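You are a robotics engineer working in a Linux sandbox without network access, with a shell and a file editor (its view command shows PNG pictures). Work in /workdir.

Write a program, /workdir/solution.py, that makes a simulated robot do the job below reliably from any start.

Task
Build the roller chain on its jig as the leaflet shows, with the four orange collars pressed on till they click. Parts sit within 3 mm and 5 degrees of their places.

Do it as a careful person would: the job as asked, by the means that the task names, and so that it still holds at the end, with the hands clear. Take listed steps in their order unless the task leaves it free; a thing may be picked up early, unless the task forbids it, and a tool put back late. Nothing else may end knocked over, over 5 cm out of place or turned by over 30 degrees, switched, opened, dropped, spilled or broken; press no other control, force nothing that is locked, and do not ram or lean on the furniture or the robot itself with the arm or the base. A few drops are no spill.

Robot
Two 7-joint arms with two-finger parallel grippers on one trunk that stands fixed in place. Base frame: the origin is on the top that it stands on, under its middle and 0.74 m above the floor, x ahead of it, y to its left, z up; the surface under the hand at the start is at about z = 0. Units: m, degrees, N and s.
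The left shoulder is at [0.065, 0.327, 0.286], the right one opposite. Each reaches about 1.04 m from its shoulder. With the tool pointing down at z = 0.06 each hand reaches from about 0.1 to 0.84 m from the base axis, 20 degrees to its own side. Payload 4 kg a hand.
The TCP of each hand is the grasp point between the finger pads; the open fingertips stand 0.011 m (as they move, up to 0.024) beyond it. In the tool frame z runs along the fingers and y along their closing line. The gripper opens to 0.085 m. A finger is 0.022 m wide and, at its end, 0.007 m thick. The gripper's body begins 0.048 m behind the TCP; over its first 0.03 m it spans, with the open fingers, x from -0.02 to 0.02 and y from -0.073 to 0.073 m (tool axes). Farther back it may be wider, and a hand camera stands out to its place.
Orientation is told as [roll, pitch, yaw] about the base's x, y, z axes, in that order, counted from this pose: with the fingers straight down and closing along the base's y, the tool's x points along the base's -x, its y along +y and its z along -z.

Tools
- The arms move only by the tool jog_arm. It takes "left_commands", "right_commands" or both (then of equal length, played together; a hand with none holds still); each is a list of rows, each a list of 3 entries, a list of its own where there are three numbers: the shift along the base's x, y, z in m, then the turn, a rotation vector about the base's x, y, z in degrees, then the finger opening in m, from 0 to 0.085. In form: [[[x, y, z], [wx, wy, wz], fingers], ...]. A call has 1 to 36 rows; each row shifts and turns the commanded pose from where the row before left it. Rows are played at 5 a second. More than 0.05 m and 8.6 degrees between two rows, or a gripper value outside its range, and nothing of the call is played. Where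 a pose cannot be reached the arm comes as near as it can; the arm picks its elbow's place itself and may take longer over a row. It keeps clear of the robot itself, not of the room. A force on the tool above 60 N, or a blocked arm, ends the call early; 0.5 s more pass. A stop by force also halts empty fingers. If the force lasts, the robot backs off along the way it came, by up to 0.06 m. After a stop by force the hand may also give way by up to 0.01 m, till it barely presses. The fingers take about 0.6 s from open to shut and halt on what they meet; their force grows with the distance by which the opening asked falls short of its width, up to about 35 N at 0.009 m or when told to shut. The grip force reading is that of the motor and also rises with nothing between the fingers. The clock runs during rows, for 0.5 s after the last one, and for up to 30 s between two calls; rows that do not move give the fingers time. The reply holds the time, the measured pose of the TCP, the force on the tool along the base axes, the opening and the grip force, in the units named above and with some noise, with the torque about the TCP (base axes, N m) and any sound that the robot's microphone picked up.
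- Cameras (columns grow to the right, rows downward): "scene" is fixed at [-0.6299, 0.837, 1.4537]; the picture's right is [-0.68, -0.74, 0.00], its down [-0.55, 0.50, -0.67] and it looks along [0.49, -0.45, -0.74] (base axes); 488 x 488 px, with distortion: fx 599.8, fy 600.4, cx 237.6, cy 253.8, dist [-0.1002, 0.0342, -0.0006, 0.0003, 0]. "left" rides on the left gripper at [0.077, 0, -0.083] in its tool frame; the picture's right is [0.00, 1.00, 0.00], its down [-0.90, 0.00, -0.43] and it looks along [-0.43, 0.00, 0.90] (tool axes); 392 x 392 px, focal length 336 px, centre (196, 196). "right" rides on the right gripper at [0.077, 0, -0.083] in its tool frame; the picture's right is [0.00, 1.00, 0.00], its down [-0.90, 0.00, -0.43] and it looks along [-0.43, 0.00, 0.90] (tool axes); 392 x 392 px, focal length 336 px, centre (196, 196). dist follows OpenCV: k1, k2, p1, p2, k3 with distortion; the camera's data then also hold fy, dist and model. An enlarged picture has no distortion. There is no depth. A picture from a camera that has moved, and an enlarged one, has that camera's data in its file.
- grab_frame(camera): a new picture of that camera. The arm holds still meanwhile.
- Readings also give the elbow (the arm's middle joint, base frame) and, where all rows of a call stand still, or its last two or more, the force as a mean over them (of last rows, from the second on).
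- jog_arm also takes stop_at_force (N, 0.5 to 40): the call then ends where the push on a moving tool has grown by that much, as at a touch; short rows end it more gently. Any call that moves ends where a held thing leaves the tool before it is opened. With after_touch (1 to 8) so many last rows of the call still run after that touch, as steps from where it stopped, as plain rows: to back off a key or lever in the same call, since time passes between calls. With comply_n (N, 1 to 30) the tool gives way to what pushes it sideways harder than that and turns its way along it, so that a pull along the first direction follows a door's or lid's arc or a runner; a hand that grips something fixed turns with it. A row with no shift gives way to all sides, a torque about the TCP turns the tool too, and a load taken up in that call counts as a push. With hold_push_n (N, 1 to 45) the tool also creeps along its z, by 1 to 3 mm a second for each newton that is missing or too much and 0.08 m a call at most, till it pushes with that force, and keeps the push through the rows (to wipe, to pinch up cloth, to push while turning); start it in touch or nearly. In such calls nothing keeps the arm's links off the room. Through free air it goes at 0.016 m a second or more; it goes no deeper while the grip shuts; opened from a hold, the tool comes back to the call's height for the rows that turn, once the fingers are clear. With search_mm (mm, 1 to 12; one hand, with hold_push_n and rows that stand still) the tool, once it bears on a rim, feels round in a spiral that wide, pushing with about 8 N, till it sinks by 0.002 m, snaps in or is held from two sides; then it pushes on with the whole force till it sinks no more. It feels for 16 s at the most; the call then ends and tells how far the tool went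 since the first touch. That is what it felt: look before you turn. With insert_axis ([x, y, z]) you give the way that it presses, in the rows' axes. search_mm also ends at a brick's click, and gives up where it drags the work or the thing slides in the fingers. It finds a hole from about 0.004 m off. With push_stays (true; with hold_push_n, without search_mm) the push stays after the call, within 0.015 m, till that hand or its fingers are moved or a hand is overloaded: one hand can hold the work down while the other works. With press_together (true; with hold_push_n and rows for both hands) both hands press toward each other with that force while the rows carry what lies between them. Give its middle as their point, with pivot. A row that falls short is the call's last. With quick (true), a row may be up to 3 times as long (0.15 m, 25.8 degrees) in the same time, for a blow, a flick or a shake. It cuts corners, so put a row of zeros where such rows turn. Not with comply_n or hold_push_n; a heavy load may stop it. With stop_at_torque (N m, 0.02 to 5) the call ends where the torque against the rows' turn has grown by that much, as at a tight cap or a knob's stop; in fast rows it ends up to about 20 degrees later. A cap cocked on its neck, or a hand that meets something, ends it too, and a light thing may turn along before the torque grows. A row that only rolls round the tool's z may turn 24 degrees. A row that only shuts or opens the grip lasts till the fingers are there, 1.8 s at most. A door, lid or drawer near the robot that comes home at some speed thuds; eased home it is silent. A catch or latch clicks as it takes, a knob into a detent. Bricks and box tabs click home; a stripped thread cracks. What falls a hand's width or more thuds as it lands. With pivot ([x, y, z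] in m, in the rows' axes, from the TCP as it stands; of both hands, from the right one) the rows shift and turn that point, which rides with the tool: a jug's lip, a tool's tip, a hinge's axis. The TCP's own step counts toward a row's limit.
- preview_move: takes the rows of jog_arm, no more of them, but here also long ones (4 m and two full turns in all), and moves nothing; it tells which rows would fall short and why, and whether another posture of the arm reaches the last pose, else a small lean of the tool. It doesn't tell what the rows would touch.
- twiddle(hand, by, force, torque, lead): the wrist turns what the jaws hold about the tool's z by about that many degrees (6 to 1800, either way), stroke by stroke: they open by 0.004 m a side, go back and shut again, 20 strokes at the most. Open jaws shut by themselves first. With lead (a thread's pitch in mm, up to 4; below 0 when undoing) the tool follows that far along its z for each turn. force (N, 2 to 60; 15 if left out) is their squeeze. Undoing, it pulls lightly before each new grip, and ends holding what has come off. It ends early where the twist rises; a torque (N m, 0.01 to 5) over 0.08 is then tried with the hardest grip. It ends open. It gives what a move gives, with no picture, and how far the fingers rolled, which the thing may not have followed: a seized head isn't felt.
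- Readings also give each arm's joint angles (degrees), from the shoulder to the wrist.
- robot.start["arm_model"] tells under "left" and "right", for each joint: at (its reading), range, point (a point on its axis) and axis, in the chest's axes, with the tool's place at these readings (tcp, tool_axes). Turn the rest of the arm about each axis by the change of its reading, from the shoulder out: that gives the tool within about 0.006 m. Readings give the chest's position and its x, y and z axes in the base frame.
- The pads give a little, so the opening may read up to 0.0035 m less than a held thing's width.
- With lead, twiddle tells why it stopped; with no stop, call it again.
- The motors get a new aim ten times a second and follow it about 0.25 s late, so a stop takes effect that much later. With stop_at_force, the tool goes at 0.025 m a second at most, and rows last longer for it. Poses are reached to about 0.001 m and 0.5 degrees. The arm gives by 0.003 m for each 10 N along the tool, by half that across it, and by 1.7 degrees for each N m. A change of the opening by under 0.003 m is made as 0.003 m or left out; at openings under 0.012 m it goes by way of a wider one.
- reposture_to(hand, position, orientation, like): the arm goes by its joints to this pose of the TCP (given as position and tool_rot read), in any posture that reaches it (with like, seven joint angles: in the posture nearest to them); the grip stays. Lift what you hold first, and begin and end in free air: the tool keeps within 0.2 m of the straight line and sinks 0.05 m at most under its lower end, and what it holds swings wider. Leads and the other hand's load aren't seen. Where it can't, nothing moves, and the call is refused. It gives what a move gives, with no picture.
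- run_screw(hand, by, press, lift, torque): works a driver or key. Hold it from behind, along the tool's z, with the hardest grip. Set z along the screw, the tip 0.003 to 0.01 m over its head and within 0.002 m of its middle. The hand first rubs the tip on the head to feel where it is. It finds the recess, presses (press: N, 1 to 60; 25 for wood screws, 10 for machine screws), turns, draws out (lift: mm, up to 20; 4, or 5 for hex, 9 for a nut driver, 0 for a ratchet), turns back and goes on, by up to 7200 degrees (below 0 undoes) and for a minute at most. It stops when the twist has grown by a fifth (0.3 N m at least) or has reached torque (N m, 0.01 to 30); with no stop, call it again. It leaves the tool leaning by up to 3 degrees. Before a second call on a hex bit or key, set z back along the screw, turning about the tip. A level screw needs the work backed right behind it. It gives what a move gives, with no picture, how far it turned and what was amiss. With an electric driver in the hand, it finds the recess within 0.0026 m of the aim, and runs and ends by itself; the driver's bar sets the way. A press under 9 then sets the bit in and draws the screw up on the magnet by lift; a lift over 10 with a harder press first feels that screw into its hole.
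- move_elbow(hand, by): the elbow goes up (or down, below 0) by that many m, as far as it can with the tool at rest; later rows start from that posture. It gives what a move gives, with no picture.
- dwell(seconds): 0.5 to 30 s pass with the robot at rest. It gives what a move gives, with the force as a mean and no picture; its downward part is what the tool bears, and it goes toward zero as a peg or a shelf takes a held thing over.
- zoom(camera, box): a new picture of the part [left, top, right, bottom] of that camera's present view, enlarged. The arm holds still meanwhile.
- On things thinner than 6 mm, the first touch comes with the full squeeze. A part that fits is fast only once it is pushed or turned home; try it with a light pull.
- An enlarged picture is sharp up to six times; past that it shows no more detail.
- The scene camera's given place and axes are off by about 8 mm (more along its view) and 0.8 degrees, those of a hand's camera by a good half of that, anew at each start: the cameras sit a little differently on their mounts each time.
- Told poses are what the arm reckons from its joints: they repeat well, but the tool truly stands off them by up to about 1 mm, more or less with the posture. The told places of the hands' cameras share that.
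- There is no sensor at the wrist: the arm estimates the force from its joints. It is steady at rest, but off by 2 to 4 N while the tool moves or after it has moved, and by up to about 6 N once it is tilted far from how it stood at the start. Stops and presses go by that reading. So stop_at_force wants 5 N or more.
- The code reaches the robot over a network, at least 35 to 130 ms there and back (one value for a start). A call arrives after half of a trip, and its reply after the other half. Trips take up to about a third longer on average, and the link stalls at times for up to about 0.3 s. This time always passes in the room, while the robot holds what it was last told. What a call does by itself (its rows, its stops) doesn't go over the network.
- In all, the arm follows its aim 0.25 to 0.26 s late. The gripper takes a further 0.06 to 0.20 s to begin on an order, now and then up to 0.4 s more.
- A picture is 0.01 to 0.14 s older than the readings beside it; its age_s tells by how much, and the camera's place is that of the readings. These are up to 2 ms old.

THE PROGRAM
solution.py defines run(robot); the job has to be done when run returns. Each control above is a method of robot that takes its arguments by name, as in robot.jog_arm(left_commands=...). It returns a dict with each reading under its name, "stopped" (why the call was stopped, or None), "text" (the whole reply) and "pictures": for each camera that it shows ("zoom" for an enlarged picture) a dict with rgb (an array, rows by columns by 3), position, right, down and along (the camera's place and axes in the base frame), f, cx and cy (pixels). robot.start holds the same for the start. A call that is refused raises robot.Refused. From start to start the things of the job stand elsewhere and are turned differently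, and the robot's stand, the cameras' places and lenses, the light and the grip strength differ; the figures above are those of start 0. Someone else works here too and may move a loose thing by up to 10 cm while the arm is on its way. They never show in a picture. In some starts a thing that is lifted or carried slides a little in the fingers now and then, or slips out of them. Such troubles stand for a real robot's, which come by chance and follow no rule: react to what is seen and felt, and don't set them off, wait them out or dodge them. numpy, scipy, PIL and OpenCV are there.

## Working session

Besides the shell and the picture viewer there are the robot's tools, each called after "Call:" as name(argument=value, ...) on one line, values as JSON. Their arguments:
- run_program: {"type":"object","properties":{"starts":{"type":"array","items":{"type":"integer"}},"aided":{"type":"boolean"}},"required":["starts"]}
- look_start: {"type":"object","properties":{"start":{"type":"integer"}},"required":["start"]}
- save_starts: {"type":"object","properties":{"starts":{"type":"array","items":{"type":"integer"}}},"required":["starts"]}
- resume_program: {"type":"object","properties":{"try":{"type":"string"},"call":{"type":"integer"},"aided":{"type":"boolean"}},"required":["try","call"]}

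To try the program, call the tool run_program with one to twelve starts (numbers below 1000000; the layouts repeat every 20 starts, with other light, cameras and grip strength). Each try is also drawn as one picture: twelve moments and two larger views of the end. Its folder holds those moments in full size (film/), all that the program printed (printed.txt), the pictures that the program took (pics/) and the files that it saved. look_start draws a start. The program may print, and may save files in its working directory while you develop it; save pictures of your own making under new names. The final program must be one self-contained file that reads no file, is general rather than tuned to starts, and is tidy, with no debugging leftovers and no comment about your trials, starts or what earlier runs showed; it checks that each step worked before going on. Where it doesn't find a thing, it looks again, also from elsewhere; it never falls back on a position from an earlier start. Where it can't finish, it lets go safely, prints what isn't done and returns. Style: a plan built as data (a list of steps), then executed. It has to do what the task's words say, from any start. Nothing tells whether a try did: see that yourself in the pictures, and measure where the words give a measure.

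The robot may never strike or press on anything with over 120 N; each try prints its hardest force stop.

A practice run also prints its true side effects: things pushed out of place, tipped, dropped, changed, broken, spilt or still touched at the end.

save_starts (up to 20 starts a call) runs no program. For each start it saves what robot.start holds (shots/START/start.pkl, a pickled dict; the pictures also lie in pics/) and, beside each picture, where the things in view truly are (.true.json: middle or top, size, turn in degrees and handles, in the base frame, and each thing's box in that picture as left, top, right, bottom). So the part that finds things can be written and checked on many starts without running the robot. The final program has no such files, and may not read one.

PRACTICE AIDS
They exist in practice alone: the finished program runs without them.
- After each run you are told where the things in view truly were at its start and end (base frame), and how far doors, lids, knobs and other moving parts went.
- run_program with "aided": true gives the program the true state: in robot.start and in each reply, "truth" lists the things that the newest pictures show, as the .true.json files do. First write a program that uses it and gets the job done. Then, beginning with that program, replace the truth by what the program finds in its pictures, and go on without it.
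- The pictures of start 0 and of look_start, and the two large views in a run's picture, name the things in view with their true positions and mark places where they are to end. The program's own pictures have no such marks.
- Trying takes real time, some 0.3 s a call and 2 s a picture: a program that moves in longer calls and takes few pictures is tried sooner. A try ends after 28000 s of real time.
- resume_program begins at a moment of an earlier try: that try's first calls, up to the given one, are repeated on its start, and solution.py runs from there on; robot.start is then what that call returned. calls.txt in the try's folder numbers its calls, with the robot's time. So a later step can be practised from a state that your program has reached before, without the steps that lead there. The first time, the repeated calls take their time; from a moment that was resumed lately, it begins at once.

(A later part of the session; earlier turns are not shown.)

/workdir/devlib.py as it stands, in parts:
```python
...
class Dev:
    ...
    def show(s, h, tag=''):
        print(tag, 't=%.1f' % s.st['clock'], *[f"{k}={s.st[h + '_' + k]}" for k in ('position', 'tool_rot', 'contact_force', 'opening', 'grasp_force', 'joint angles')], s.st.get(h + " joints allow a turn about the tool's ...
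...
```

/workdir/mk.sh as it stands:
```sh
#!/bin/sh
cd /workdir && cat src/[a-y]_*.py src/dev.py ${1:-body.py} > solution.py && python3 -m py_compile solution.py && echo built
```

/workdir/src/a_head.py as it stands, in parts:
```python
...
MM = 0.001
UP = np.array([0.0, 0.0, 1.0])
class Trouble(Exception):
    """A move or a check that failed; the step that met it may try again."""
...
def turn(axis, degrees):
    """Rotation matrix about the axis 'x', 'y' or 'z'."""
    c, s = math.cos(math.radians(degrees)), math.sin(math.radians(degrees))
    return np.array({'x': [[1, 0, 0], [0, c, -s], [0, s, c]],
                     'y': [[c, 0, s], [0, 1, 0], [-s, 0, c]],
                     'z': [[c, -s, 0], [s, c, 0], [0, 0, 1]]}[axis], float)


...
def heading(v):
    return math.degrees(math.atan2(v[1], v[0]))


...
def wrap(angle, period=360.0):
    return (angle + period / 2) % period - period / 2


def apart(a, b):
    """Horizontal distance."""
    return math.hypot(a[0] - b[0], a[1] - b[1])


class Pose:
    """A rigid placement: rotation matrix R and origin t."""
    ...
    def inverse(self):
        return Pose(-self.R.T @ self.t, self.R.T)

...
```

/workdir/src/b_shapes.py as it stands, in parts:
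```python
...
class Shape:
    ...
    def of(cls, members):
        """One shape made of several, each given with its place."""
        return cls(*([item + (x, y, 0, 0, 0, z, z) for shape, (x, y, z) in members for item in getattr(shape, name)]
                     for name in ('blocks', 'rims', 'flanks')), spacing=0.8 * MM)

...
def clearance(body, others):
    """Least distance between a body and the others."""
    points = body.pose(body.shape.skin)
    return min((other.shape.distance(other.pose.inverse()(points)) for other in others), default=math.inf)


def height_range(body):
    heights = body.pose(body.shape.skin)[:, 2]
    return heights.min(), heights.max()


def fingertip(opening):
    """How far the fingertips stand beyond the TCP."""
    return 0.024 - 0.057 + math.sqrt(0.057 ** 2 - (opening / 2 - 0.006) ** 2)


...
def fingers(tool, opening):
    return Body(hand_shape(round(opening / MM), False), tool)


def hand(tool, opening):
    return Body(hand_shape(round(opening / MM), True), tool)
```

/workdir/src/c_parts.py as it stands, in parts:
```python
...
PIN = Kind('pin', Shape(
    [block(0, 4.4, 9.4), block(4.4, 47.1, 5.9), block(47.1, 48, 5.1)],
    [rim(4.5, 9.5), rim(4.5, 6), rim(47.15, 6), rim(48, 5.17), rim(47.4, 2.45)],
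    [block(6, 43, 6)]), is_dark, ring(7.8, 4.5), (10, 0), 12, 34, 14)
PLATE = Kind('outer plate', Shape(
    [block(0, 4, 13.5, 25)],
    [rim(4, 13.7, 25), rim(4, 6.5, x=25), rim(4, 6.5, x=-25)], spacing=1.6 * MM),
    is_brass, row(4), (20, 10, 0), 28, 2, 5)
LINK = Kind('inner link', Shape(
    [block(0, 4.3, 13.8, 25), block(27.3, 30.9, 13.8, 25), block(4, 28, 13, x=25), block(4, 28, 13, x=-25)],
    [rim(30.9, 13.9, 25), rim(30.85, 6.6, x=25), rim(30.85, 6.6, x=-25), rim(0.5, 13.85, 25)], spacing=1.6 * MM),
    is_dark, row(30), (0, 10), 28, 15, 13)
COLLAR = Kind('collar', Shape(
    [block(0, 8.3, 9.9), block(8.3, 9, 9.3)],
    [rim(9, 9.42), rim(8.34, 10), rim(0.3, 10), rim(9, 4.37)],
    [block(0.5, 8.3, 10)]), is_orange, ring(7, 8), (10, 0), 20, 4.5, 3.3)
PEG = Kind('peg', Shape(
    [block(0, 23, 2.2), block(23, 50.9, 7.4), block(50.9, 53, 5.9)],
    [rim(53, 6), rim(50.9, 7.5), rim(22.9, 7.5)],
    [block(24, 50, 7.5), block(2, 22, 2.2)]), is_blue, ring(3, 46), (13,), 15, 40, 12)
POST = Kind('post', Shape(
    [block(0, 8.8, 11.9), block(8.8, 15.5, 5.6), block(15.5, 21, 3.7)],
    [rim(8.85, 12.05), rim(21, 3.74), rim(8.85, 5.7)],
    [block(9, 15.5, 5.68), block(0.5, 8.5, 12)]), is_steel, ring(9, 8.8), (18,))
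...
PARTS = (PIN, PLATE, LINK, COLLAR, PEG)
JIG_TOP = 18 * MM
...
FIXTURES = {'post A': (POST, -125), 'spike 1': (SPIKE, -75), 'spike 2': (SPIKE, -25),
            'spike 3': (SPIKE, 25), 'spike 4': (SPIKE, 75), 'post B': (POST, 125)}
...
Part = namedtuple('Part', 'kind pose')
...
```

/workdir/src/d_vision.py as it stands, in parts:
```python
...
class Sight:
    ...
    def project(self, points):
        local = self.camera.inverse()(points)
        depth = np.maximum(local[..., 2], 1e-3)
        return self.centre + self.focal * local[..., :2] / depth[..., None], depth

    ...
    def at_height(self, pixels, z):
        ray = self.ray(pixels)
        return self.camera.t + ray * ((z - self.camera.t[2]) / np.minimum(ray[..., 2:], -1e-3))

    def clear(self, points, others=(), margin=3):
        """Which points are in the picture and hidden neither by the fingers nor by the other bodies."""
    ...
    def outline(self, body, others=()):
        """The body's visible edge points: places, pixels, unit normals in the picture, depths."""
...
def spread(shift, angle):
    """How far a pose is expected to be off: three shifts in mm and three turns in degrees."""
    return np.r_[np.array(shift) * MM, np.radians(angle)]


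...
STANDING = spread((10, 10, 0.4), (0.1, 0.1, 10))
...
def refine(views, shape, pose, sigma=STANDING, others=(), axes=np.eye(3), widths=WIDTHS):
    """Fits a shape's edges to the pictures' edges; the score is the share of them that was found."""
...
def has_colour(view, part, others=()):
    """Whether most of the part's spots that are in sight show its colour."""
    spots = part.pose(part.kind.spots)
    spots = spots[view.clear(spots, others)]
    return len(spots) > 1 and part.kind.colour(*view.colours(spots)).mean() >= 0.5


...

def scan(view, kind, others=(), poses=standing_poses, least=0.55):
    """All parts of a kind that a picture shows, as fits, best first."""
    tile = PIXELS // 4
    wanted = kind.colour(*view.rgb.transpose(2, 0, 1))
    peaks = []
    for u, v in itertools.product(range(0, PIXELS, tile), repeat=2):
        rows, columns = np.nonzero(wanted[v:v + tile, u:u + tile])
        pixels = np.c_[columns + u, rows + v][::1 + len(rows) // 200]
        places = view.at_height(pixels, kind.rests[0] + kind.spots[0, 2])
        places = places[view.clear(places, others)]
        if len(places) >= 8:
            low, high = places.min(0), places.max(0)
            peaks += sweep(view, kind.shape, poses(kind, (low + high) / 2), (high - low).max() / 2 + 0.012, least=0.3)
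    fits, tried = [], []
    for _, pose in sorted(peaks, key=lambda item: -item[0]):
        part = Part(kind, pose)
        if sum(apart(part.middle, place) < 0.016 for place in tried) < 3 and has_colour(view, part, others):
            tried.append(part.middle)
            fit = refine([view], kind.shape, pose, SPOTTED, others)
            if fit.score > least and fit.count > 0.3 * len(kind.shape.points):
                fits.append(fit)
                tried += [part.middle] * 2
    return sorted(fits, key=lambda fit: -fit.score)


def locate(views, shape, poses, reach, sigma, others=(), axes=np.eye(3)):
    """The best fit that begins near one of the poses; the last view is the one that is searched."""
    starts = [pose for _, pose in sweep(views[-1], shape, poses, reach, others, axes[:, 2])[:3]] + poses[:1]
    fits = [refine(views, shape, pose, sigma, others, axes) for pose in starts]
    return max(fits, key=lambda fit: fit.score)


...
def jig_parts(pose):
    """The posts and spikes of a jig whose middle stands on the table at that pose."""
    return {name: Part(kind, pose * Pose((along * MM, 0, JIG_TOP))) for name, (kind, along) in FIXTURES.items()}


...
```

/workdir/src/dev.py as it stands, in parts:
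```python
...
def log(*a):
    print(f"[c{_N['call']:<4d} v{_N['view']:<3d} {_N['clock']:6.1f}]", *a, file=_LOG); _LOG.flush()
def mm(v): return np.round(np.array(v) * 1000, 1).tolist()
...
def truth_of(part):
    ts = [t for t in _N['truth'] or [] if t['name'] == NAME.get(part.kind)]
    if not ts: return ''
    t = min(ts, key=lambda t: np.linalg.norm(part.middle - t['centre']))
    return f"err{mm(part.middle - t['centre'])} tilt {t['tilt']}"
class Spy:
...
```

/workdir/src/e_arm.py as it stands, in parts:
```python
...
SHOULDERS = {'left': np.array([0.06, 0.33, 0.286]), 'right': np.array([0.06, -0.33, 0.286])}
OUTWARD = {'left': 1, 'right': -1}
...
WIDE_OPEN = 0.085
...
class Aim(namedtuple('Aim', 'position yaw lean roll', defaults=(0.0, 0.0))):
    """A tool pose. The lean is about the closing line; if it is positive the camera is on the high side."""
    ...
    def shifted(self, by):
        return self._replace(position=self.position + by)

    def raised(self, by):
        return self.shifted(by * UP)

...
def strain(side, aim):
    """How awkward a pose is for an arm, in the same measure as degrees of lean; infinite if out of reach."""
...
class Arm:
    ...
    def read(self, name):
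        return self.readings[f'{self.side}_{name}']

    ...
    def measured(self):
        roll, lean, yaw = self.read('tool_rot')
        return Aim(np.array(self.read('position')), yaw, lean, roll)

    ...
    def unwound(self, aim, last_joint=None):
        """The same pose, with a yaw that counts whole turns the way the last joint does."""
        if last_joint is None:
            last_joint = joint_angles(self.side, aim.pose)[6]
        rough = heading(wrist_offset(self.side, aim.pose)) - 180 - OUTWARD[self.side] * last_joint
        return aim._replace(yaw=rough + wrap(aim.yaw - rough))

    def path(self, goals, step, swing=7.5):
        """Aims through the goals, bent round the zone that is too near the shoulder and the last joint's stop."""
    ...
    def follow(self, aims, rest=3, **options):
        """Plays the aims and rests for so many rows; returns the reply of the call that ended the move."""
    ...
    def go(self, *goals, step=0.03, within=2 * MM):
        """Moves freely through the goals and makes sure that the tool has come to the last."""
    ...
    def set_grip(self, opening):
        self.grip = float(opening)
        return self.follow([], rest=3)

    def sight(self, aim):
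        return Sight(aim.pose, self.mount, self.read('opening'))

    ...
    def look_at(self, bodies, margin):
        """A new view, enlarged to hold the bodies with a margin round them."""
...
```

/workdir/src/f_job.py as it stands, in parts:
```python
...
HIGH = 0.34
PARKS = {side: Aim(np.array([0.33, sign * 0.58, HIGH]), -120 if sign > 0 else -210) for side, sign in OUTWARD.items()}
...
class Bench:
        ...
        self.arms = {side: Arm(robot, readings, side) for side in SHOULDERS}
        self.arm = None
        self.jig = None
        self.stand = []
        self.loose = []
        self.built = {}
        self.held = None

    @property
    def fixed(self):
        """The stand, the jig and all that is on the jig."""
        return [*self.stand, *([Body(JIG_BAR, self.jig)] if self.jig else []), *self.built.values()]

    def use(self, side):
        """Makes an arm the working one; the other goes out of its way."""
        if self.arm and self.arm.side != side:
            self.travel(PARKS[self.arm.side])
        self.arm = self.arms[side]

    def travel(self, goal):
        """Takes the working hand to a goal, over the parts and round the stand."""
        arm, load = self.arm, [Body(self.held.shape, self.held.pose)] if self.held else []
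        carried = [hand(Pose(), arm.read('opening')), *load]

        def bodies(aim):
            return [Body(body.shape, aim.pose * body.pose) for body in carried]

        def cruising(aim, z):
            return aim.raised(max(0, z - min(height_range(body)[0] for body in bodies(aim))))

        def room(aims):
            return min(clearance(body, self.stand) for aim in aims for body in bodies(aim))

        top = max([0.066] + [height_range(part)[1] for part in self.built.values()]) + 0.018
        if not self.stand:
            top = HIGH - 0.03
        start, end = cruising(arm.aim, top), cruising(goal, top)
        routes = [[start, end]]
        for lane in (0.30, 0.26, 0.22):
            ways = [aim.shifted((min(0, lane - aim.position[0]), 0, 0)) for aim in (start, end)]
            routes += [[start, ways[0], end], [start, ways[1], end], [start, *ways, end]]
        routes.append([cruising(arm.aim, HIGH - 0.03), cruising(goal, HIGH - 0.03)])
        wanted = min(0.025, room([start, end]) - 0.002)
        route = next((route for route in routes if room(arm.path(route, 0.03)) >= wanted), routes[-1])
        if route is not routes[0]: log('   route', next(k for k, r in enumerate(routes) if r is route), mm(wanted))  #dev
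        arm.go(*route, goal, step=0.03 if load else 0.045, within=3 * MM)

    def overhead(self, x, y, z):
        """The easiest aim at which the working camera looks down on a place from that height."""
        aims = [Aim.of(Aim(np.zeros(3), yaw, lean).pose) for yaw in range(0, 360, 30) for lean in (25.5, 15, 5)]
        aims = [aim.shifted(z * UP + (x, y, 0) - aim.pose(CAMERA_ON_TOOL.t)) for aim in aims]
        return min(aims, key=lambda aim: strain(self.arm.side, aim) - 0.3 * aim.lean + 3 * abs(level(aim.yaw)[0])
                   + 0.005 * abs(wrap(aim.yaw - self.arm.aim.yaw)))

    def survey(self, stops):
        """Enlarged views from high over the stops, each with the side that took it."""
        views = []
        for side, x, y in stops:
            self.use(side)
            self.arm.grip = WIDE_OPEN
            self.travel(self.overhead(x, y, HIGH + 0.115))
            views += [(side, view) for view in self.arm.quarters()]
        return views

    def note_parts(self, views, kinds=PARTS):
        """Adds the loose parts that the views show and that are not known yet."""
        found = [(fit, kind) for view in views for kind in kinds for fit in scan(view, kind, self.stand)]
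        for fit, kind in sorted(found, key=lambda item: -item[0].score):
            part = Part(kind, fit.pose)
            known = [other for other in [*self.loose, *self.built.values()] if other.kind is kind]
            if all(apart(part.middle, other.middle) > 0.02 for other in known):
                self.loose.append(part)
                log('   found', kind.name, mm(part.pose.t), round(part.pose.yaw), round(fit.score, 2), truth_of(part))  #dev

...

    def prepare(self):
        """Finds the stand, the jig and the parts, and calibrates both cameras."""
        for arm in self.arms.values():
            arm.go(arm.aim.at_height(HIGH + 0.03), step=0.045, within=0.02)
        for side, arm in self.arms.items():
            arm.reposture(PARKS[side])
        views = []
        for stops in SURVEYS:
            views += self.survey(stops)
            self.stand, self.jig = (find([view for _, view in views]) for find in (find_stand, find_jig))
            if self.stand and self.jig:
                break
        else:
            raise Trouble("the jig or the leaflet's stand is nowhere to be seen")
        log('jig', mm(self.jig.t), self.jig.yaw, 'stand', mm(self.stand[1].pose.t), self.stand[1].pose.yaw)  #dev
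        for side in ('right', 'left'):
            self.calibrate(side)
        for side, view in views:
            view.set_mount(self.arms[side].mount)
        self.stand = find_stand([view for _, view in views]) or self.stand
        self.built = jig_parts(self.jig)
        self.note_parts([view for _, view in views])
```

```bash
cd /workdir; for s in 0 19 3; do echo == $s; cut -c1-220 runs/013_start$s/log.txt; done
```

```text
== 0
[c26   v16    50.3] jig [268.0, 119.2, 0.0] 90.1461841187946 stand [535.0, 80.0, 0.0] 1.3971810272963836
[c49   v27    87.6] mount right [3.7, 0.8, -4.7] [ 0.0013 -0.2119 -0.0301] jig [269.7, 119.9, -0.2] 90.25 [0.95 0.91 0.98 0.96 0.91 0.43 0.59 0.89 0.97 0.88 0.85]
[c73   v38   133.5] mount left [-1.9, -3.9, 2.0] [0.1736 0.1252 0.4638] jig [270.0, 120.1, -0.3] 90.04 [0.85 0.84 0.97 0.91 0.91 0.97 0.94 0.94 0.91 0.94 0.93]
[c73   v38   133.5]    found outer plate [211.8, -154.4, 18.3] 91 0.96 err[-1.2, -0.4, -1.7] tilt 0
[c73   v38   133.5]    found outer plate [213.5, -266.7, 18.2] 91 0.96 err[-0.5, -0.7, -1.8] tilt 0
[c73   v38   133.5]    found outer plate [151.6, -155.3, 18.1] 91 0.96 err[-1.4, -0.3, -1.9] tilt 0
[c73   v38   133.5]    found outer plate [153.1, -267.6, 17.6] 91 0.96 err[-0.9, -0.6, -2.4] tilt 0
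[c73   v38   133.5]    found collar [353.9, 448.4, -2.4] 0 0.86 err[0.9, -4.6, -12.9] tilt 0
[c73   v38   133.5]    found pin [408.4, 457.0, 8.4] 0 0.8 err[0.5, -1.1, -1.6] tilt 0
[c73   v38   133.5]    found inner link [311.9, -245.4, 4.8] 94 0.8 err[1.9, 1.5, 5.2] tilt 0
[c73   v38   133.5]    found pin [413.6, 403.6, 5.4] 0 0.79 err[1.6, -2.4, -4.6] tilt 0
[c73   v38   133.5]    found collar [358.2, 403.0, 2.0] 0 0.79 err[5.2, -50.0, -8.5] tilt 0
[c73   v38   133.5]    found collar [362.2, 349.7, 10.2] 0 0.79 err[9.2, -103.3, -0.3] tilt 0
[c73   v38   133.5]    found peg [469.1, 474.5, 7.2] 0 0.78 err[2.1, 2.5, -6.3] tilt 0
[c73   v38   133.5]    found pin [403.6, 510.1, 8.8] 0 0.76 err[0.6, 1.1, -1.2] tilt 0
[c73   v38   133.5]    found peg [475.6, 404.0, 6.4] 0 0.75 err[2.6, 1.9, -7.1] tilt 0
[c73   v38   133.5]    found pin [417.9, 354.6, 6.4] 0 0.75 err[0.9, 0.6, -3.6] tilt 0
[c73   v38   133.5]    found collar [348.9, 502.5, 0.9] 0 0.75 err[-0.1, -2.5, -9.6] tilt 0
[c73   v38   133.5]    found inner link [418.5, -161.2, 1.7] 53 0.74 err[0.5, 0.8, 2.1] tilt 0
[c73   v38   133.5]    found inner link [444.4, -2.4, 1.0] 64 0.74 err[-0.6, -0.4, 1.5] tilt 0
[c73   v38   133.5]    found inner link [294.2, -256.3, 12.7] 136 0.56 err[-15.8, -9.3, 13.2] tilt 0
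[c73   v38   133.5] cpu 64.644581487
== 19
[c25   v16    34.8] jig [270.5, 319.9, 0.0] -90.25317370569738 stand [407.5, 425.0, 0.0] 4.763641690726175
[c42   v24    65.4] mount right [0.4, -0.9, 3.6] [ 0.1401  0.0437 -0.3204] jig [269.4, 320.1, -0.2] -89.73 [0.89 0.95 0.91 0.92 0.88 0.85 0.96 0.87]
[c63   v33   107.8] mount left [3.0, 1.9, 8.3] [-0.0112 -0.1863  0.6924] jig [269.5, 319.9, 0.2] -89.87 [0.89 0.93 0.93 0.94 0.91 0.96 0.94 0.93 0.92]
[c63   v33   107.8]    found outer plate [254.2, 19.2, 20.7] 69 0.93 err[0.2, 0.2, 0.7] tilt 0
[c63   v33   107.8]    found outer plate [213.6, -84.9, 19.8] 69 0.91 err[0.6, 0.1, -0.2] tilt 0
[c63   v33   107.8]    found outer plate [198.3, 41.0, 20.0] 69 0.9 err[0.3, -0.0, -0.0] tilt 0
[c63   v33   107.8]    found peg [296.4, 624.7, 12.0] 0 0.87 err[0.4, -0.3, -1.5] tilt 0
[c63   v33   107.8]    found peg [277.8, 692.4, 11.9] 0 0.86 err[-0.2, -0.6, -1.6] tilt 0
[c63   v33   107.8]    found collar [180.4, 602.6, 1.3] 0 0.84 err[11.4, -51.4, -9.2] tilt 0
[c63   v33   107.8]    found pin [250.1, 567.0, 8.6] 0 0.82 err[0.1, -1.0, -1.4] tilt 0
[c63   v33   107.8]    found inner link [363.8, -104.4, 0.5] 60 0.79 err[-1.2, 0.6, 1.0] tilt 0
[c63   v33   107.8]    found collar [196.3, 552.1, 7.0] 0 0.79 err[27.3, -101.9, -3.5] tilt 0
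[c63   v33   107.8]    found pin [236.5, 617.2, 9.7] 0 0.77 err[0.5, -0.8, -0.3] tilt 0
[c63   v33   107.8]    found inner link [437.1, 153.8, 2.3] 83 0.76 err[0.1, -0.2, 2.8] tilt 0
[c63   v33   107.8]    found outer plate [155.2, -63.5, 13.5] 67 0.74 err[-1.8, -0.5, -6.5] tilt 0
[c63   v33   107.8]    found pin [209.1, 717.3, 10.2] 0 0.74 err[1.0, -0.8, 0.2] tilt 0
[c63   v33   107.8]    found collar [153.5, 703.9, 4.9] 0 0.72 err[-1.5, -0.1, -5.6] tilt 0
[c63   v33   107.8]    found collar [167.0, 653.3, 3.3] 0 0.7 err[-2.0, -0.7, -7.2] tilt 0
[c63   v33   107.8]    found inner link [359.8, 46.3, 1.5] 61 0.7 err[-0.3, 1.3, 1.9] tilt 0
[c63   v33   107.8]    found pin [222.5, 667.5, 8.7] 0 0.69 err[0.5, -0.5, -1.3] tilt 0
[c63   v33   107.8]    found inner link [372.0, 29.4, 7.9] 12 0.57 err[12.0, -15.7, 8.4] tilt 0
[c63   v33   107.8]    found inner link [374.9, -135.3, 8.3] 165 0.56 err[9.9, -30.3, 8.7] tilt 0
[c63   v33   107.8] cpu 70.723802327
== 3
[c25   v16    40.4] jig [275.9, 18.3, 0.0] 89.6606904048657 stand [550.0, 107.5, 0.0] 7.037940763184679
[c48   v27    76.3] mount right [-2.7, -1.2, 5.3] [ 0.0863 -0.4749 -0.9096] jig [269.3, 20.0, 0.1] 90.5 [0.88 0.88 0.97 0.94 0.94 0.95 0.92 0.89 0.84 0.83 0.97]
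[c72   v38   121.6] mount left [4.7, -0.8, 3.1] [-0.1186  0.3864 -0.6636] jig [270.7, 20.0, 0.5] 90.49 [0.75 0.81 0.96 0.79 0.86 0.87 0.93 0.89 0.89 0.94 0.83]
[c72   v38   121.6]    found outer plate [241.9, -238.4, 18.7] 80 0.96 err[-1.1, -1.4, -1.3] tilt 0
[c72   v38   121.6]    found outer plate [221.6, -348.9, 18.5] 80 0.96 err[-0.4, -1.9, -1.5] tilt 0
[c72   v38   121.6]    found outer plate [182.6, -227.5, 18.3] 80 0.96 err[-1.4, -1.5, -1.7] tilt 0
[c72   v38   121.6]    found outer plate [162.5, -338.1, 18.5] 80 0.95 err[-0.5, -2.1, -1.5] tilt 0
[c72   v38   121.6]    found pin [284.0, 359.0, -0.8] 0 0.84 err[-1.1, 1.0, -10.8] tilt 0
[c72   v38   121.6]    found inner link [356.3, -225.1, 0.7] 74 0.84 err[-0.7, -0.1, 1.1] tilt 0
[c72   v38   121.6]    found pin [304.7, 310.0, -4.8] 0 0.81 err[-0.3, -0.0, -14.8] tilt 0
[c72   v38   121.6]    found pin [265.9, 403.6, 6.7] 0 0.81 err[0.9, -2.4, -3.3] tilt 0
[c72   v38   121.6]    found peg [345.9, 368.4, 5.4] 0 0.78 err[1.9, -4.6, -8.1] tilt 0
[c72   v38   121.6]    found inner link [395.2, -342.1, 0.7] 121 0.77 err[0.2, -0.0, 1.1] tilt 0
[c72   v38   121.6]    found peg [317.8, 435.2, 8.7] 0 0.76 err[0.8, -1.7, -4.8] tilt 0
[c72   v38   121.6]    found pin [243.6, 453.8, 8.3] 0 0.75 err[-1.4, -0.1, -1.7] tilt 0
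[c72   v38   121.6]    found collar [252.7, 287.4, -2.2] 0 0.75 err[38.7, -97.6, -12.7] tilt 0
[c72   v38   121.6]    found collar [233.9, 335.9, 7.0] 0 0.75 err[19.9, -49.1, -3.5] tilt 0
[c72   v38   121.6]    found collar [213.4, 384.0, 7.9] 0 0.75 err[-0.6, -1.0, -2.6] tilt 0
[c72   v38   121.6]    found collar [191.2, 433.3, 4.0] 0 0.71 err[-2.8, 1.3, -6.5] tilt 0
[c72   v38   121.6]    found outer plate [259.6, -251.8, 18.2] 26 0.71 err[16.6, -14.8, -1.8] tilt 0
[c72   v38   121.6]    found inner link [520.7, -228.4, 0.2] 108 0.69 err[-1.3, 0.6, 0.7] tilt 0
[c72   v38   121.6]    found outer plate [164.4, -206.8, 17.5] 5 0.58 err[-19.6, 19.2, -2.5] tilt 0
[c72   v38   121.6] cpu 63.67714982700001
```

```bash
cd /workdir && python3 - <<'E'
s=open('src/f_job.py').read()
old=s[s.index("    def note_parts("):s.index("    def prepare(")]
new='''    def note_parts(self, views):
        """Brings the list of loose parts up to date with what the views show."""
        found = [(fit.score, Part(kind, fit.pose)) for view in views for kind in PARTS
                 for fit in scan(view, kind, self.stand)]
        unseen = [part for part in self.loose
                  if not any(view.clear(part.pose(part.shape.corners), self.stand, 12).all() for view in views)]
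        self.loose = []
        for score, part in sorted(found, key=lambda item: -item[0]) + [(0, part) for part in unseen]:
            if not any(overlap(part, other) for other in [*self.loose, *self.built.values()]):
                self.loose.append(part)
                if score and len(views) > 1: log('   found', part.kind.name, mm(part.pose.t), round(part.pose.yaw), round(score, 2), truth_of(part))  #dev

    def calibrate(self, side):
        """Measures how a camera sits on its hand, by looking at the jig's ends from several sides."""
        self.use(side)
        arm, across = self.arm, self.jig.yaw % 180 + 90

        def usable(station, wishes):
            post = Part(POST, self.jig * Pose((math.copysign(0.125, station), 0, JIG_TOP)))
            aims = [Aim(self.jig((station, 0, z)), across + yaw, lean) for yaw, lean, z in wishes]
            return [(aim, station) for aim in aims if strain(side, aim) < 8
                    and arm.sight(aim).clear(post.pose(post.shape.corners)).all()
                    and clearance(hand(aim.pose, WIDE_OPEN), self.stand) > 0.02]

        turns = [(yaw, 0, 0.105) for yaw in range(0, 360, 60)]
        near = max((0.1, -0.1), key=lambda station: len(usable(station, turns)) - apart(self.jig((station, 0, 0)), SHOULDERS[side]))
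        stops = usable(near, turns) + usable(near, [(yaw, -15, 0.1) for yaw in (90, 270, 0)])[:1]
        stops += usable(near, [(yaw, lean, 0.22) for lean in (20, 0) for yaw in (270, 90, 0)])[:1]
        stops.sort(key=lambda stop: arm.unwound(stop[0]).yaw)
        far = [(yaw, lean, 0.105) for lean in (0, 15, -15) for yaw in (270, 90, 0, 315, 45)]
        stops += (usable(-near, far) + usable(-0.6 * near, far))[:2]
        views = []
        for aim, station in stops:
            self.travel(aim)
            fixtures = [part for part in jig_parts(self.jig).values()
                        if apart(part.pose.t, self.jig((math.copysign(0.1, station), 0, 0))) < 0.03]
            views.append(arm.look_at(fixtures, 0.014))
        arm.mount, jig, scores = calibrate(views, self.jig)
        log('mount', side, mm(arm.mount.t), Rotation.from_matrix(arm.mount.R).as_rotvec(degrees=True), 'jig', mm(jig.t), round(jig.yaw, 2), np.round(scores, 2))  #dev
        if np.median(scores) < 0.5:
            raise Trouble(f'the {side} camera does not show the jig clearly')
        self.jig = jig

'''
s=s.replace(old,new)
old=s[s.index("    def travel("):s.index("    def overhead(")]
new='''    @property
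    def ceiling(self):
        """The height above which the hand and its load pass over all parts."""
        if not self.stand:
            return HIGH - 0.03
        return max([0.066] + [height_range(part)[1] for part in self.built.values()]) + 0.018

    def load(self, tool):
        """The held part, if any, as it is with the tool at that pose."""
        return [Part(self.held.kind, tool * self.held.pose)] if self.held else []

    def carried(self, aim):
        return [hand(aim.pose, self.arm.read('opening')), *self.load(aim.pose)]

    def above(self, aim, z):
        """The aim, raised as far as it takes for the hand and its load to be above that height."""
        return aim.raised(max(0, z - min(height_range(body)[0] for body in self.carried(aim))))

    def travel(self, goal):
        """Takes the working hand to a goal, over the parts and round the stand."""
        arm = self.arm

        def room(aims):
            return min(clearance(body, self.stand) for aim in aims for body in self.carried(aim))

        start, end = self.above(arm.aim, self.ceiling), self.above(goal, self.ceiling)
        routes = [[start, end]]
        for lane in (0.30, 0.26, 0.22):
            ways = [aim.shifted((min(0, lane - aim.position[0]), 0, 0)) for aim in (start, end)]
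            routes += [[start, ways[0], end], [start, ways[1], end], [start, *ways, end]]
        routes.append([self.above(arm.aim, HIGH - 0.03), self.above(goal, HIGH - 0.03)])
        wanted = min(0.025, room([start, end]) - 0.002)
        route = next((route for route in routes if room(arm.path(route, 0.03)) >= wanted), routes[-1])
        if route is not routes[0]: log('   route', next(k for k, r in enumerate(routes) if r is route), mm(wanted))  #dev
        arm.go(*route, goal, step=0.03 if self.held else 0.045, within=3 * MM)

    def vantage(self, aim, parts):
        """A place near the aim from which the camera has the parts in full sight."""
        aim = self.above(aim, self.ceiling)
        shifts = [turn('z', aim.yaw) @ (x, y, z) for z in (0, 0.03)
                  for x, y in ((0, 0), (0.03, 0), (-0.03, 0), (0.06, 0), (0, 0.055), (0, -0.055))]
        aims = [aim] + [option for option in map(aim.shifted, shifts[1:]) if strain(self.arm.side, option) < 12
                        and clearance(self.carried(option)[0], self.stand) > 0.015]
        counts = np.array([[len(self.arm.sight(option).outline(part, self.load(option.pose))[0]) for part in parts]
                           for option in aims])
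        shares = (counts / counts.max(0).clip(1)).min(1)
        return aims[np.argmax([share - 2 * math.dist(option.position, aim.position) for share, option in zip(shares, aims)])]

'''
s=s.replace(old,new)
s=s.replace("        self.built = jig_parts(self.jig)\n","        self.jig = self.jig.shifted(-self.jig.t[2] * UP)\n        self.built = jig_parts(self.jig)\n")
open('src/f_job.py','w').write(s)
s=open('src/c_parts.py').read()
s+='''

def overlap(part, other):
    """Whether two parts take up the same room, so that they cannot both be there."""
    return apart(part.middle, other.middle) < 0.08 and clearance(part, [other]) < -1.5 * MM or (
        part.kind is other.kind and math.dist(part.middle, other.middle) < 0.016)
'''
open('src/c_parts.py','w').write(s)
s=open('src/d_vision.py').read()
s=s.replace("poses=standing_poses, least=0.55","poses=standing_poses, least=0.58")
open('src/d_vision.py','w').write(s)
E
cat > src/g_plan.py <<'E'


# ---------------------------------------------------------------- the plan

# station: mm along the jig from its middle. height: mm of the part's foot over the table when it is home.
# supports: what it goes onto. push: N with which it is pressed home, or 0 if it slides on freely.
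Step = namedtuple('Step', 'name kind station height supports push')

PLAN = [
    Step('pin 1', PIN, -75, 18, ('spike 1',), 0),
    Step('pin 2', PIN, -25, 18, ('spike 2',), 0),
    Step('pin 3', PIN, 25, 18, ('spike 3',), 0),
    Step('pin 4', PIN, 75, 18, ('spike 4',), 0),
    Step('lower plate 1-2', PLATE, -50, 22.5, ('pin 1', 'pin 2'), 0),
    Step('lower plate 3-4', PLATE, 50, 22.5, ('pin 3', 'pin 4'), 0),
    Step('inner link A-1', LINK, -100, 26.7, ('post A', 'pin 1'), 0),
    Step('inner link 2-3', LINK, 0, 26.7, ('pin 2', 'pin 3'), 0),
    Step('inner link 4-B', LINK, 100, 26.7, ('pin 4', 'post B'), 0),
    Step('upper plate 1-2', PLATE, -50, 57.6, ('pin 1', 'pin 2'), 0),
    Step('upper plate 3-4', PLATE, 50, 57.6, ('pin 3', 'pin 4'), 0),
    Step('collar 1', COLLAR, -75, 61.6, ('pin 1',), 32),
    Step('collar 2', COLLAR, -25, 61.6, ('pin 2',), 32),
    Step('collar 3', COLLAR, 25, 61.6, ('pin 3',), 32),
    Step('collar 4', COLLAR, 75, 61.6, ('pin 4',), 32),
    Step('peg 1', PEG, -75, 47.6, ('collar 1',), 0),
    Step('peg 4', PEG, 75, 47.6, ('collar 4',), 0),
]
E
cat > src/h_work.py <<'E'


# ---------------------------------------------------------------- fetching and seating

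Grasp = namedtuple('Grasp', 'cost side part aim')

LEANS = sorted(range(-45, 46, 3), key=abs)
ON_TABLE = spread((10, 10, 10), (0.1, 0.1, 10))
ON_JIG = spread((2, 2, 0.3), (0.3, 0.3, 2))
JUST_PUT = spread((2, 2, 3), (3, 3, 3))
IN_HAND = spread((5, 0.5, 5), (1, 10, 1))


def grip_aim(part, yaw, lean):
    """Where the tool is when it grips a loose part, with the fingertips clear of what the part rests on."""
    kind, foot = part.kind, height_range(part)[0]
    aim = Aim(part.pose(kind.grip_height * UP), yaw, lean)
    aim = aim.shifted((kind.grip_depth - fingertip(kind.width)) * aim.pose.R[:, 2])
    on_spacer = kind is PLATE and foot > 0.015
    floor = foot + (-8 if on_spacer else 1 if kind is PLATE else 2) * MM
    return aim.raised(max(0, floor - height_range(fingers(aim.pose, kind.width))[0]))


def lean_cost(aim):
    return max(aim.lean, -1.3 * aim.lean) / 2 + 2 * abs(aim.roll)


class Job(Bench):
    """Carries out the steps of the plan."""

    def seat(self, step):
        """The pose of the step's part when it is home, from where its supports were last seen."""
        tops = [self.built[name].pose(self.built[name].kind.height * UP) for name in step.supports]
        yaw = heading(tops[1] - tops[0]) if len(tops) == 2 else self.jig.yaw
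        return Pose((*np.mean(tops, axis=0)[:2], step.height * MM), turn('z', yaw))

    def entry(self, step):
        """How far above its seat the step's part first meets its supports."""
        return max(height_range(self.built[name])[1] for name in step.supports) - step.height * MM

    def easiest(self, side, aims, opening, others, rise):
        """Of the aims, the one that costs least to come down to from so much higher, with its cost."""
        costs = [lean_cost(aim) + strain(side, aim) + strain(side, aim.raised(rise)) / 2
                 + 0.01 * abs(wrap(aim.yaw - self.arms[side].aim.yaw)) for aim in aims]
        best = math.inf, None
        for cost, aim in sorted(zip(costs, aims), key=lambda item: item[0]):
            if cost >= best[0]:
                break
            near = [other for other in others if apart(other.pose.t, aim.position) < 0.2]
            hands = [hand(aim.raised(z).pose, opening) for z in (0, rise / 2)]
            room = min(min(clearance(body, near), clearance(body, self.stand) - 0.006) for body in hands)
            if room > 0.3 * MM:
                best = min(best, (cost + max(0, 6 - room / MM), aim), key=lambda item: item[0])
        return best

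    def seating(self, side, step, held):
        """The best tool pose at which a part that is held in that way is home, with its cost."""
        spins = range(0, 360, 15) if step.kind.round else (0, 180)
        aims = [Aim.of(self.seat(step) * Pose(R=turn('z', spin)) * held.inverse()) for spin in spins]
        aims = [aim.raised(max(0, JIG_TOP + MM - height_range(fingers(aim.pose, step.kind.width))[0])) for aim in aims]
        return self.easiest(side, aims, step.kind.width + 0.012, self.built.values(), self.entry(step) + 0.02)

    def choose(self, step):
        """The part, arm and grip that suit both the place where the part lies and its seat."""
        best = Grasp(math.inf, None, None, None)
        for lean, side, part in itertools.product(LEANS, self.arms, self.loose):
            cost = (side != self.arm.side) * 3 + 8 * max(0, -OUTWARD[side] * part.pose.t[1])
            if part.kind is not step.kind or cost + abs(lean) >= best.cost:
                continue
            yaws = range(0, 360, 15) if part.kind.round else (part.pose.yaw, part.pose.yaw + 180)
            others = [other for other in self.loose + self.fixed if other is not part]
            picking, aim = self.easiest(side, [grip_aim(part, yaw, lean) for yaw in yaws], part.kind.opening, others, 0.06)
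            if cost + picking < best.cost:
                cost += picking + self.seating(side, step, aim.pose.inverse() * part.pose)[0]
                best = min(best, Grasp(cost, side, part, aim), key=lambda grasp: grasp.cost)
        if best.part is None:
            raise Trouble(f'no {step.kind.name} is known that an arm can take')
        return best

    def pinpoint(self, part):
        """Measures a loose part from close by."""
        view = self.arm.look_at([part], 0.008)
        poses = [part.pose.shifted((z - part.pose.t[2]) * UP) for z in part.kind.rests]
        fit = locate([view], part.shape, poses, 0.008, ON_TABLE)
        rest = min(part.kind.rests, key=lambda z: abs(z - fit.pose.t[2]))
        log('   pinpoint', mm(fit.pose.t), round(fit.pose.yaw, 1), round(fit.score, 2), truth_of(Part(part.kind, fit.pose)))  #dev
        if abs(rest - fit.pose.t[2]) < 4 * MM:
            middle = view.project(fit.pose(part.shape.middle))[0]
            pose = Pose(view.at_height(middle, rest + part.shape.middle[2]) - part.shape.middle[2] * UP, fit.pose.R)
            fit = fit._replace(pose=refine([view], part.shape, pose, STANDING).pose)
        if fit.score < 0.45 or not has_colour(view, Part(part.kind, fit.pose)):
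            raise Trouble(f'the {part.kind.name} is not where it was')
        return Part(part.kind, fit.pose)

    def fetch(self, step):
        """Picks up a part for the step."""
        kind, grasp = step.kind, self.choose(step)
        log('  grasp', round(grasp.cost, 1), grasp.side, grasp.aim)  #dev
        self.use(grasp.side)
        arm, part = self.arm, grasp.part
        arm.grip = kind.opening

        def aim_at(part):
            yaw = grasp.aim.yaw + (0 if kind.round else wrap(part.pose.yaw - grasp.aim.yaw, 180))
            return grip_aim(part, yaw, grasp.aim.lean)

        self.travel(self.above(grasp.aim, self.ceiling))
        self.note_parts([arm.look_at([part], 0.04)])
        part = next((other for other in self.loose if other.kind is kind and apart(other.middle, part.middle) < 0.012), None)
        if part is None:
            raise Trouble(f'the {kind.name} is not where it was')
        arm.go(self.above(aim_at(part), height_range(part)[1] + 0.018), step=0.015)
        self.loose.remove(part)
        part = self.pinpoint(part)
        aim = aim_at(part)
        arm.go(aim.at_height(arm.aim.position[2] - 0.004), step=0.003, within=0.8 * MM)
        if arm.follow(arm.path([aim], 0.004), stop_at_force=10)['stopped']:
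            raise Trouble(f'the fingers met something beside the {kind.name}')
        tool = arm.measured.pose
        arm.set_grip(0)
        log('   gripped', mm(arm.read('opening')), arm.read('grasp_force'), arm.read('contact_force'), 'miss', mm(tool.t - aim.position))  #dev
        self.held = Part(kind, tool.inverse() * part.pose)
        self.check_grip()
        arm.go(aim.raised(0.004), aim.raised(0.028), step=0.006)

    def check_grip(self):
        if not -4.5 * MM < self.arm.read('opening') - self.held.kind.width < 2 * MM:
            raise Trouble(f'the fingers do not hold the {self.held.kind.name}')

    def measure_held(self):
        """Measures how the held part sits in the fingers."""
        self.check_grip()
        kind = self.held.kind
        for margin, pitches, depths in ((0.008, (0, -6, 6), (0, -4, 4)), (0.03, range(-48, 49, 8), range(-12, 13, 4))):
            view = self.arm.look_at(self.load(self.arm.measured.pose), margin)
            point = Pose(self.held.pose(kind.grip_height * UP))
            poses = [view.tool * point * Pose(z * MM * UP, turn('y', pitch)) * point.inverse() * self.held.pose
                     for pitch in pitches for z in depths]
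            fit = locate([view], kind.shape, poses, margin, IN_HAND, axes=view.tool.R)
            new = view.tool.inverse() * fit.pose  #dev
            log('   held', round(fit.score, 2), fit.count, 'moved', mm(new(kind.grip_height * UP) - point.t), Rotation.from_matrix(new.R @ self.held.pose.R.T).as_rotvec(degrees=True).round(1), truth_of(Part(kind, fit.pose)))  #dev
            if fit.score > 0.45:
                self.held = Part(kind, view.tool.inverse() * fit.pose)
                return
        raise Trouble(f'the {kind.name} does not show in the fingers')

    def measure_supports(self, step):
        """Measures what the step's part goes onto."""
        view = self.arm.look_at([self.built[name] for name in step.supports], 0.005)
        for name in step.supports:
            part = self.built[name]
            others = [other for other in self.built.values() if other is not part] + self.load(view.tool)
            fit = locate([view], part.shape, [part.pose], 0.003, ON_JIG, others)
            log('   support', name, round(fit.score, 2), fit.count, mm(self.jig.inverse()(fit.pose(part.kind.height * UP))), round(fit.pose.tilt, 1))  #dev
            if fit.score > 0.4:
                self.built[name] = Part(part.kind, fit.pose)
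            elif name not in FIXTURES:
                raise Trouble(f'{name} does not show in its place')

    def insert(self, step):
        """Brings the held part home."""
        arm, entry = self.arm, self.entry(step)
        cost, aim = self.seating(arm.side, step, self.held.pose)
        if aim is None:
            raise Trouble(f'the {arm.side} arm cannot bring the {step.kind.name} home as it is held')
        log('  seating', round(cost, 1), aim)  #dev
        spin = (self.seat(step).inverse() * aim.pose * self.held.pose).yaw

        def home():
            return Aim.of(self.seat(step) * Pose(R=turn('z', spin)) * self.held.pose.inverse())

        self.travel(self.vantage(aim, [self.built[name] for name in step.supports]))
        self.measure_held()
        self.measure_supports(step)
        arm.go(self.above(home(), self.ceiling), home().raised(entry + 0.008), step=0.012)
        self.measure_held()
        aim = home()
        arm.go(aim.raised(entry + 0.004), step=0.002, within=0.6 * MM)
        least = max(0.3 * MM, JIG_TOP + MM - height_range(fingers(aim.pose, step.kind.width))[0])
        heights = [*np.arange(entry + 0.003, entry - 0.004, -0.001), *np.arange(entry - 0.005, 0.004, -0.003)]
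        heights = [z for z in heights if z > least + 0.002] + [least + 0.002, least + 0.001, least]
        if step.push:
            heights = np.arange(entry + 0.003, -0.012, -0.0007)
        log('   start', mm(arm.measured.position - aim.position), arm.read('contact_force'))  #dev
        reply = arm.follow([aim.raised(z) for z in heights], stop_at_force=step.push or 9)
        left = arm.measured.position[2] - aim.position[2]
        log('   end', mm(arm.measured.position - aim.position), arm.read('contact_force'), arm.read('moment'), mm(arm.read('opening')))  #dev
        if left > least + 2 * MM:
            raise Trouble(f'the {step.kind.name} did not go home')

    def let_go(self):
        arm, kind = self.arm, self.held.kind
        arm.set_grip(kind.width + 0.012)
        self.held = None
        arm.aim = arm.measured
        arm.go(arm.aim.raised(0.02), step=0.006, within=0.004)

    def inspect(self, step):
        """Makes sure that the step's part is in its seat."""
        seat = self.seat(step)
        part = Part(step.kind, seat)
        self.travel(self.vantage(self.arm.aim, [part]))
        view = self.arm.look_at([part], 0.006)
        fit = locate([view], part.shape, [seat.shifted(z * MM * UP) for z in (0, 3, 6)], 0.004, JUST_PUT, self.built.values())
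        off = fit.pose(part.shape.middle) - part.middle
        log('   inspect', round(fit.score, 2), fit.count, mm(off), round(fit.pose.tilt, 1), round(wrap(fit.pose.yaw - seat.yaw), 1), truth_of(part))  #dev
        if fit.score < 0.4 or np.linalg.norm(off) > 2.5 * MM or fit.pose.tilt > 4:
            raise Trouble(f'{step.name} is not in its seat')
        self.built[step.name] = part

    def carry_out(self, step):
        log('STEP', step.name, round(time.process_time()))  #dev
        self.fetch(step)
        self.insert(step)
        self.let_go()
        self.inspect(step)
E
cat > body.py <<'E'
def run(robot):
    robot = Spy(robot)
    job = Job(robot)
    try:
        job.prepare()
        for step in PLAN:
            job.carry_out(step)
        job.travel(PARKS[job.arm.side])
    except Trouble as t:
        log('TROUBLE', t); print('TROUBLE', t)
E
./mk.sh
```

```text
built
```

Call:
run_program(starts=[11], aided=true)

```text
start 11: the program ran to its end; ended at 327 s after 152 calls; force stops 0; side effects: none; picture: runs/014_start11/film.png
truly, at the start (base frame, m): chain jig middle [0.27, 0.02, 0.019], turned -90.0 degrees; chain pin middle [0.362, 0.415, 0.034], turned -88.0 degrees; chain pin middle [0.363, 0.363, 0.034], turned -18.0 degrees; chain pin middle [0.364, 0.311, 0.034], turned 52.0 degrees; chain pin middle [0.366, 0.259, 0.034], turned 122.0 degrees; carrier peg middle [0.423, 0.373, 0.04], turned 92.0 degrees; carrier peg middle [0.425, 0.304, 0.04], turned 92.0 degrees; outer plate middle [0.231, -0.234, 0.022], turned -107.0 degrees; outer plate middle [0.197, -0.341, 0.022], turned -107.0 degrees; outer plate middle [0.288, -0.251, 0.022], turned -107.0 degrees; outer plate middle [0.255, -0.358, 0.022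], turned -107.0 degrees; inner link middle [0.412, -0.158, 0.015], turned -69.0 degrees; inner link middle [0.379, -0.383, 0.015], turned -107.0 degrees; inner link middle [0.501, -0.248, 0.015], turned -116.0 degrees; snap collar middle [0.307, 0.413, 0.015], turned 92.0 degrees; snap collar middle [0.308, 0.361, 0.015], turned 92.0 degrees
truly, at the end (base frame, m): chain jig middle [0.27, 0.02, 0.019], turned -90.0 degrees; chain pin middle [0.27, 0.045, 0.042], turned -88.0 degrees; chain pin middle [0.27, -0.055, 0.042], turned -48.0 degrees; chain pin middle [0.27, -0.005, 0.042], turned 52.0 degrees; chain pin middle [0.27, 0.095, 0.042], turned 123.0 degrees; carrier peg middle [0.423, 0.373, 0.04], turned 92.0 degrees; carrier peg middle [0.425, 0.304, 0.04], turned 92.0 degrees; outer plate middle [0.231, -0.234, 0.022], turned -107.0 degrees; outer plate middle [0.197, -0.341, 0.022], turned -107.0 degrees; outer plate middle [0.288, -0.251, 0.022], turned -107.0 degrees; outer plate middle [0.255, -0.358, 0.022], turned -107.0 degrees; inner link middle [0.412, -0.158, 0.015], turned -69.0 degrees; inner link middle [0.379, -0.383, 0.015], turned -107.0 degrees; inner link middle [0.501, -0.248, 0.015], turned -116.0 degrees; snap collar middle [0.307, 0.413, 0.015], turned 92.0 degrees; snap collar middle [0.308, 0.361, 0.015], turned 92.0 degrees
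TROUBLE the outer plate is not where it was
```

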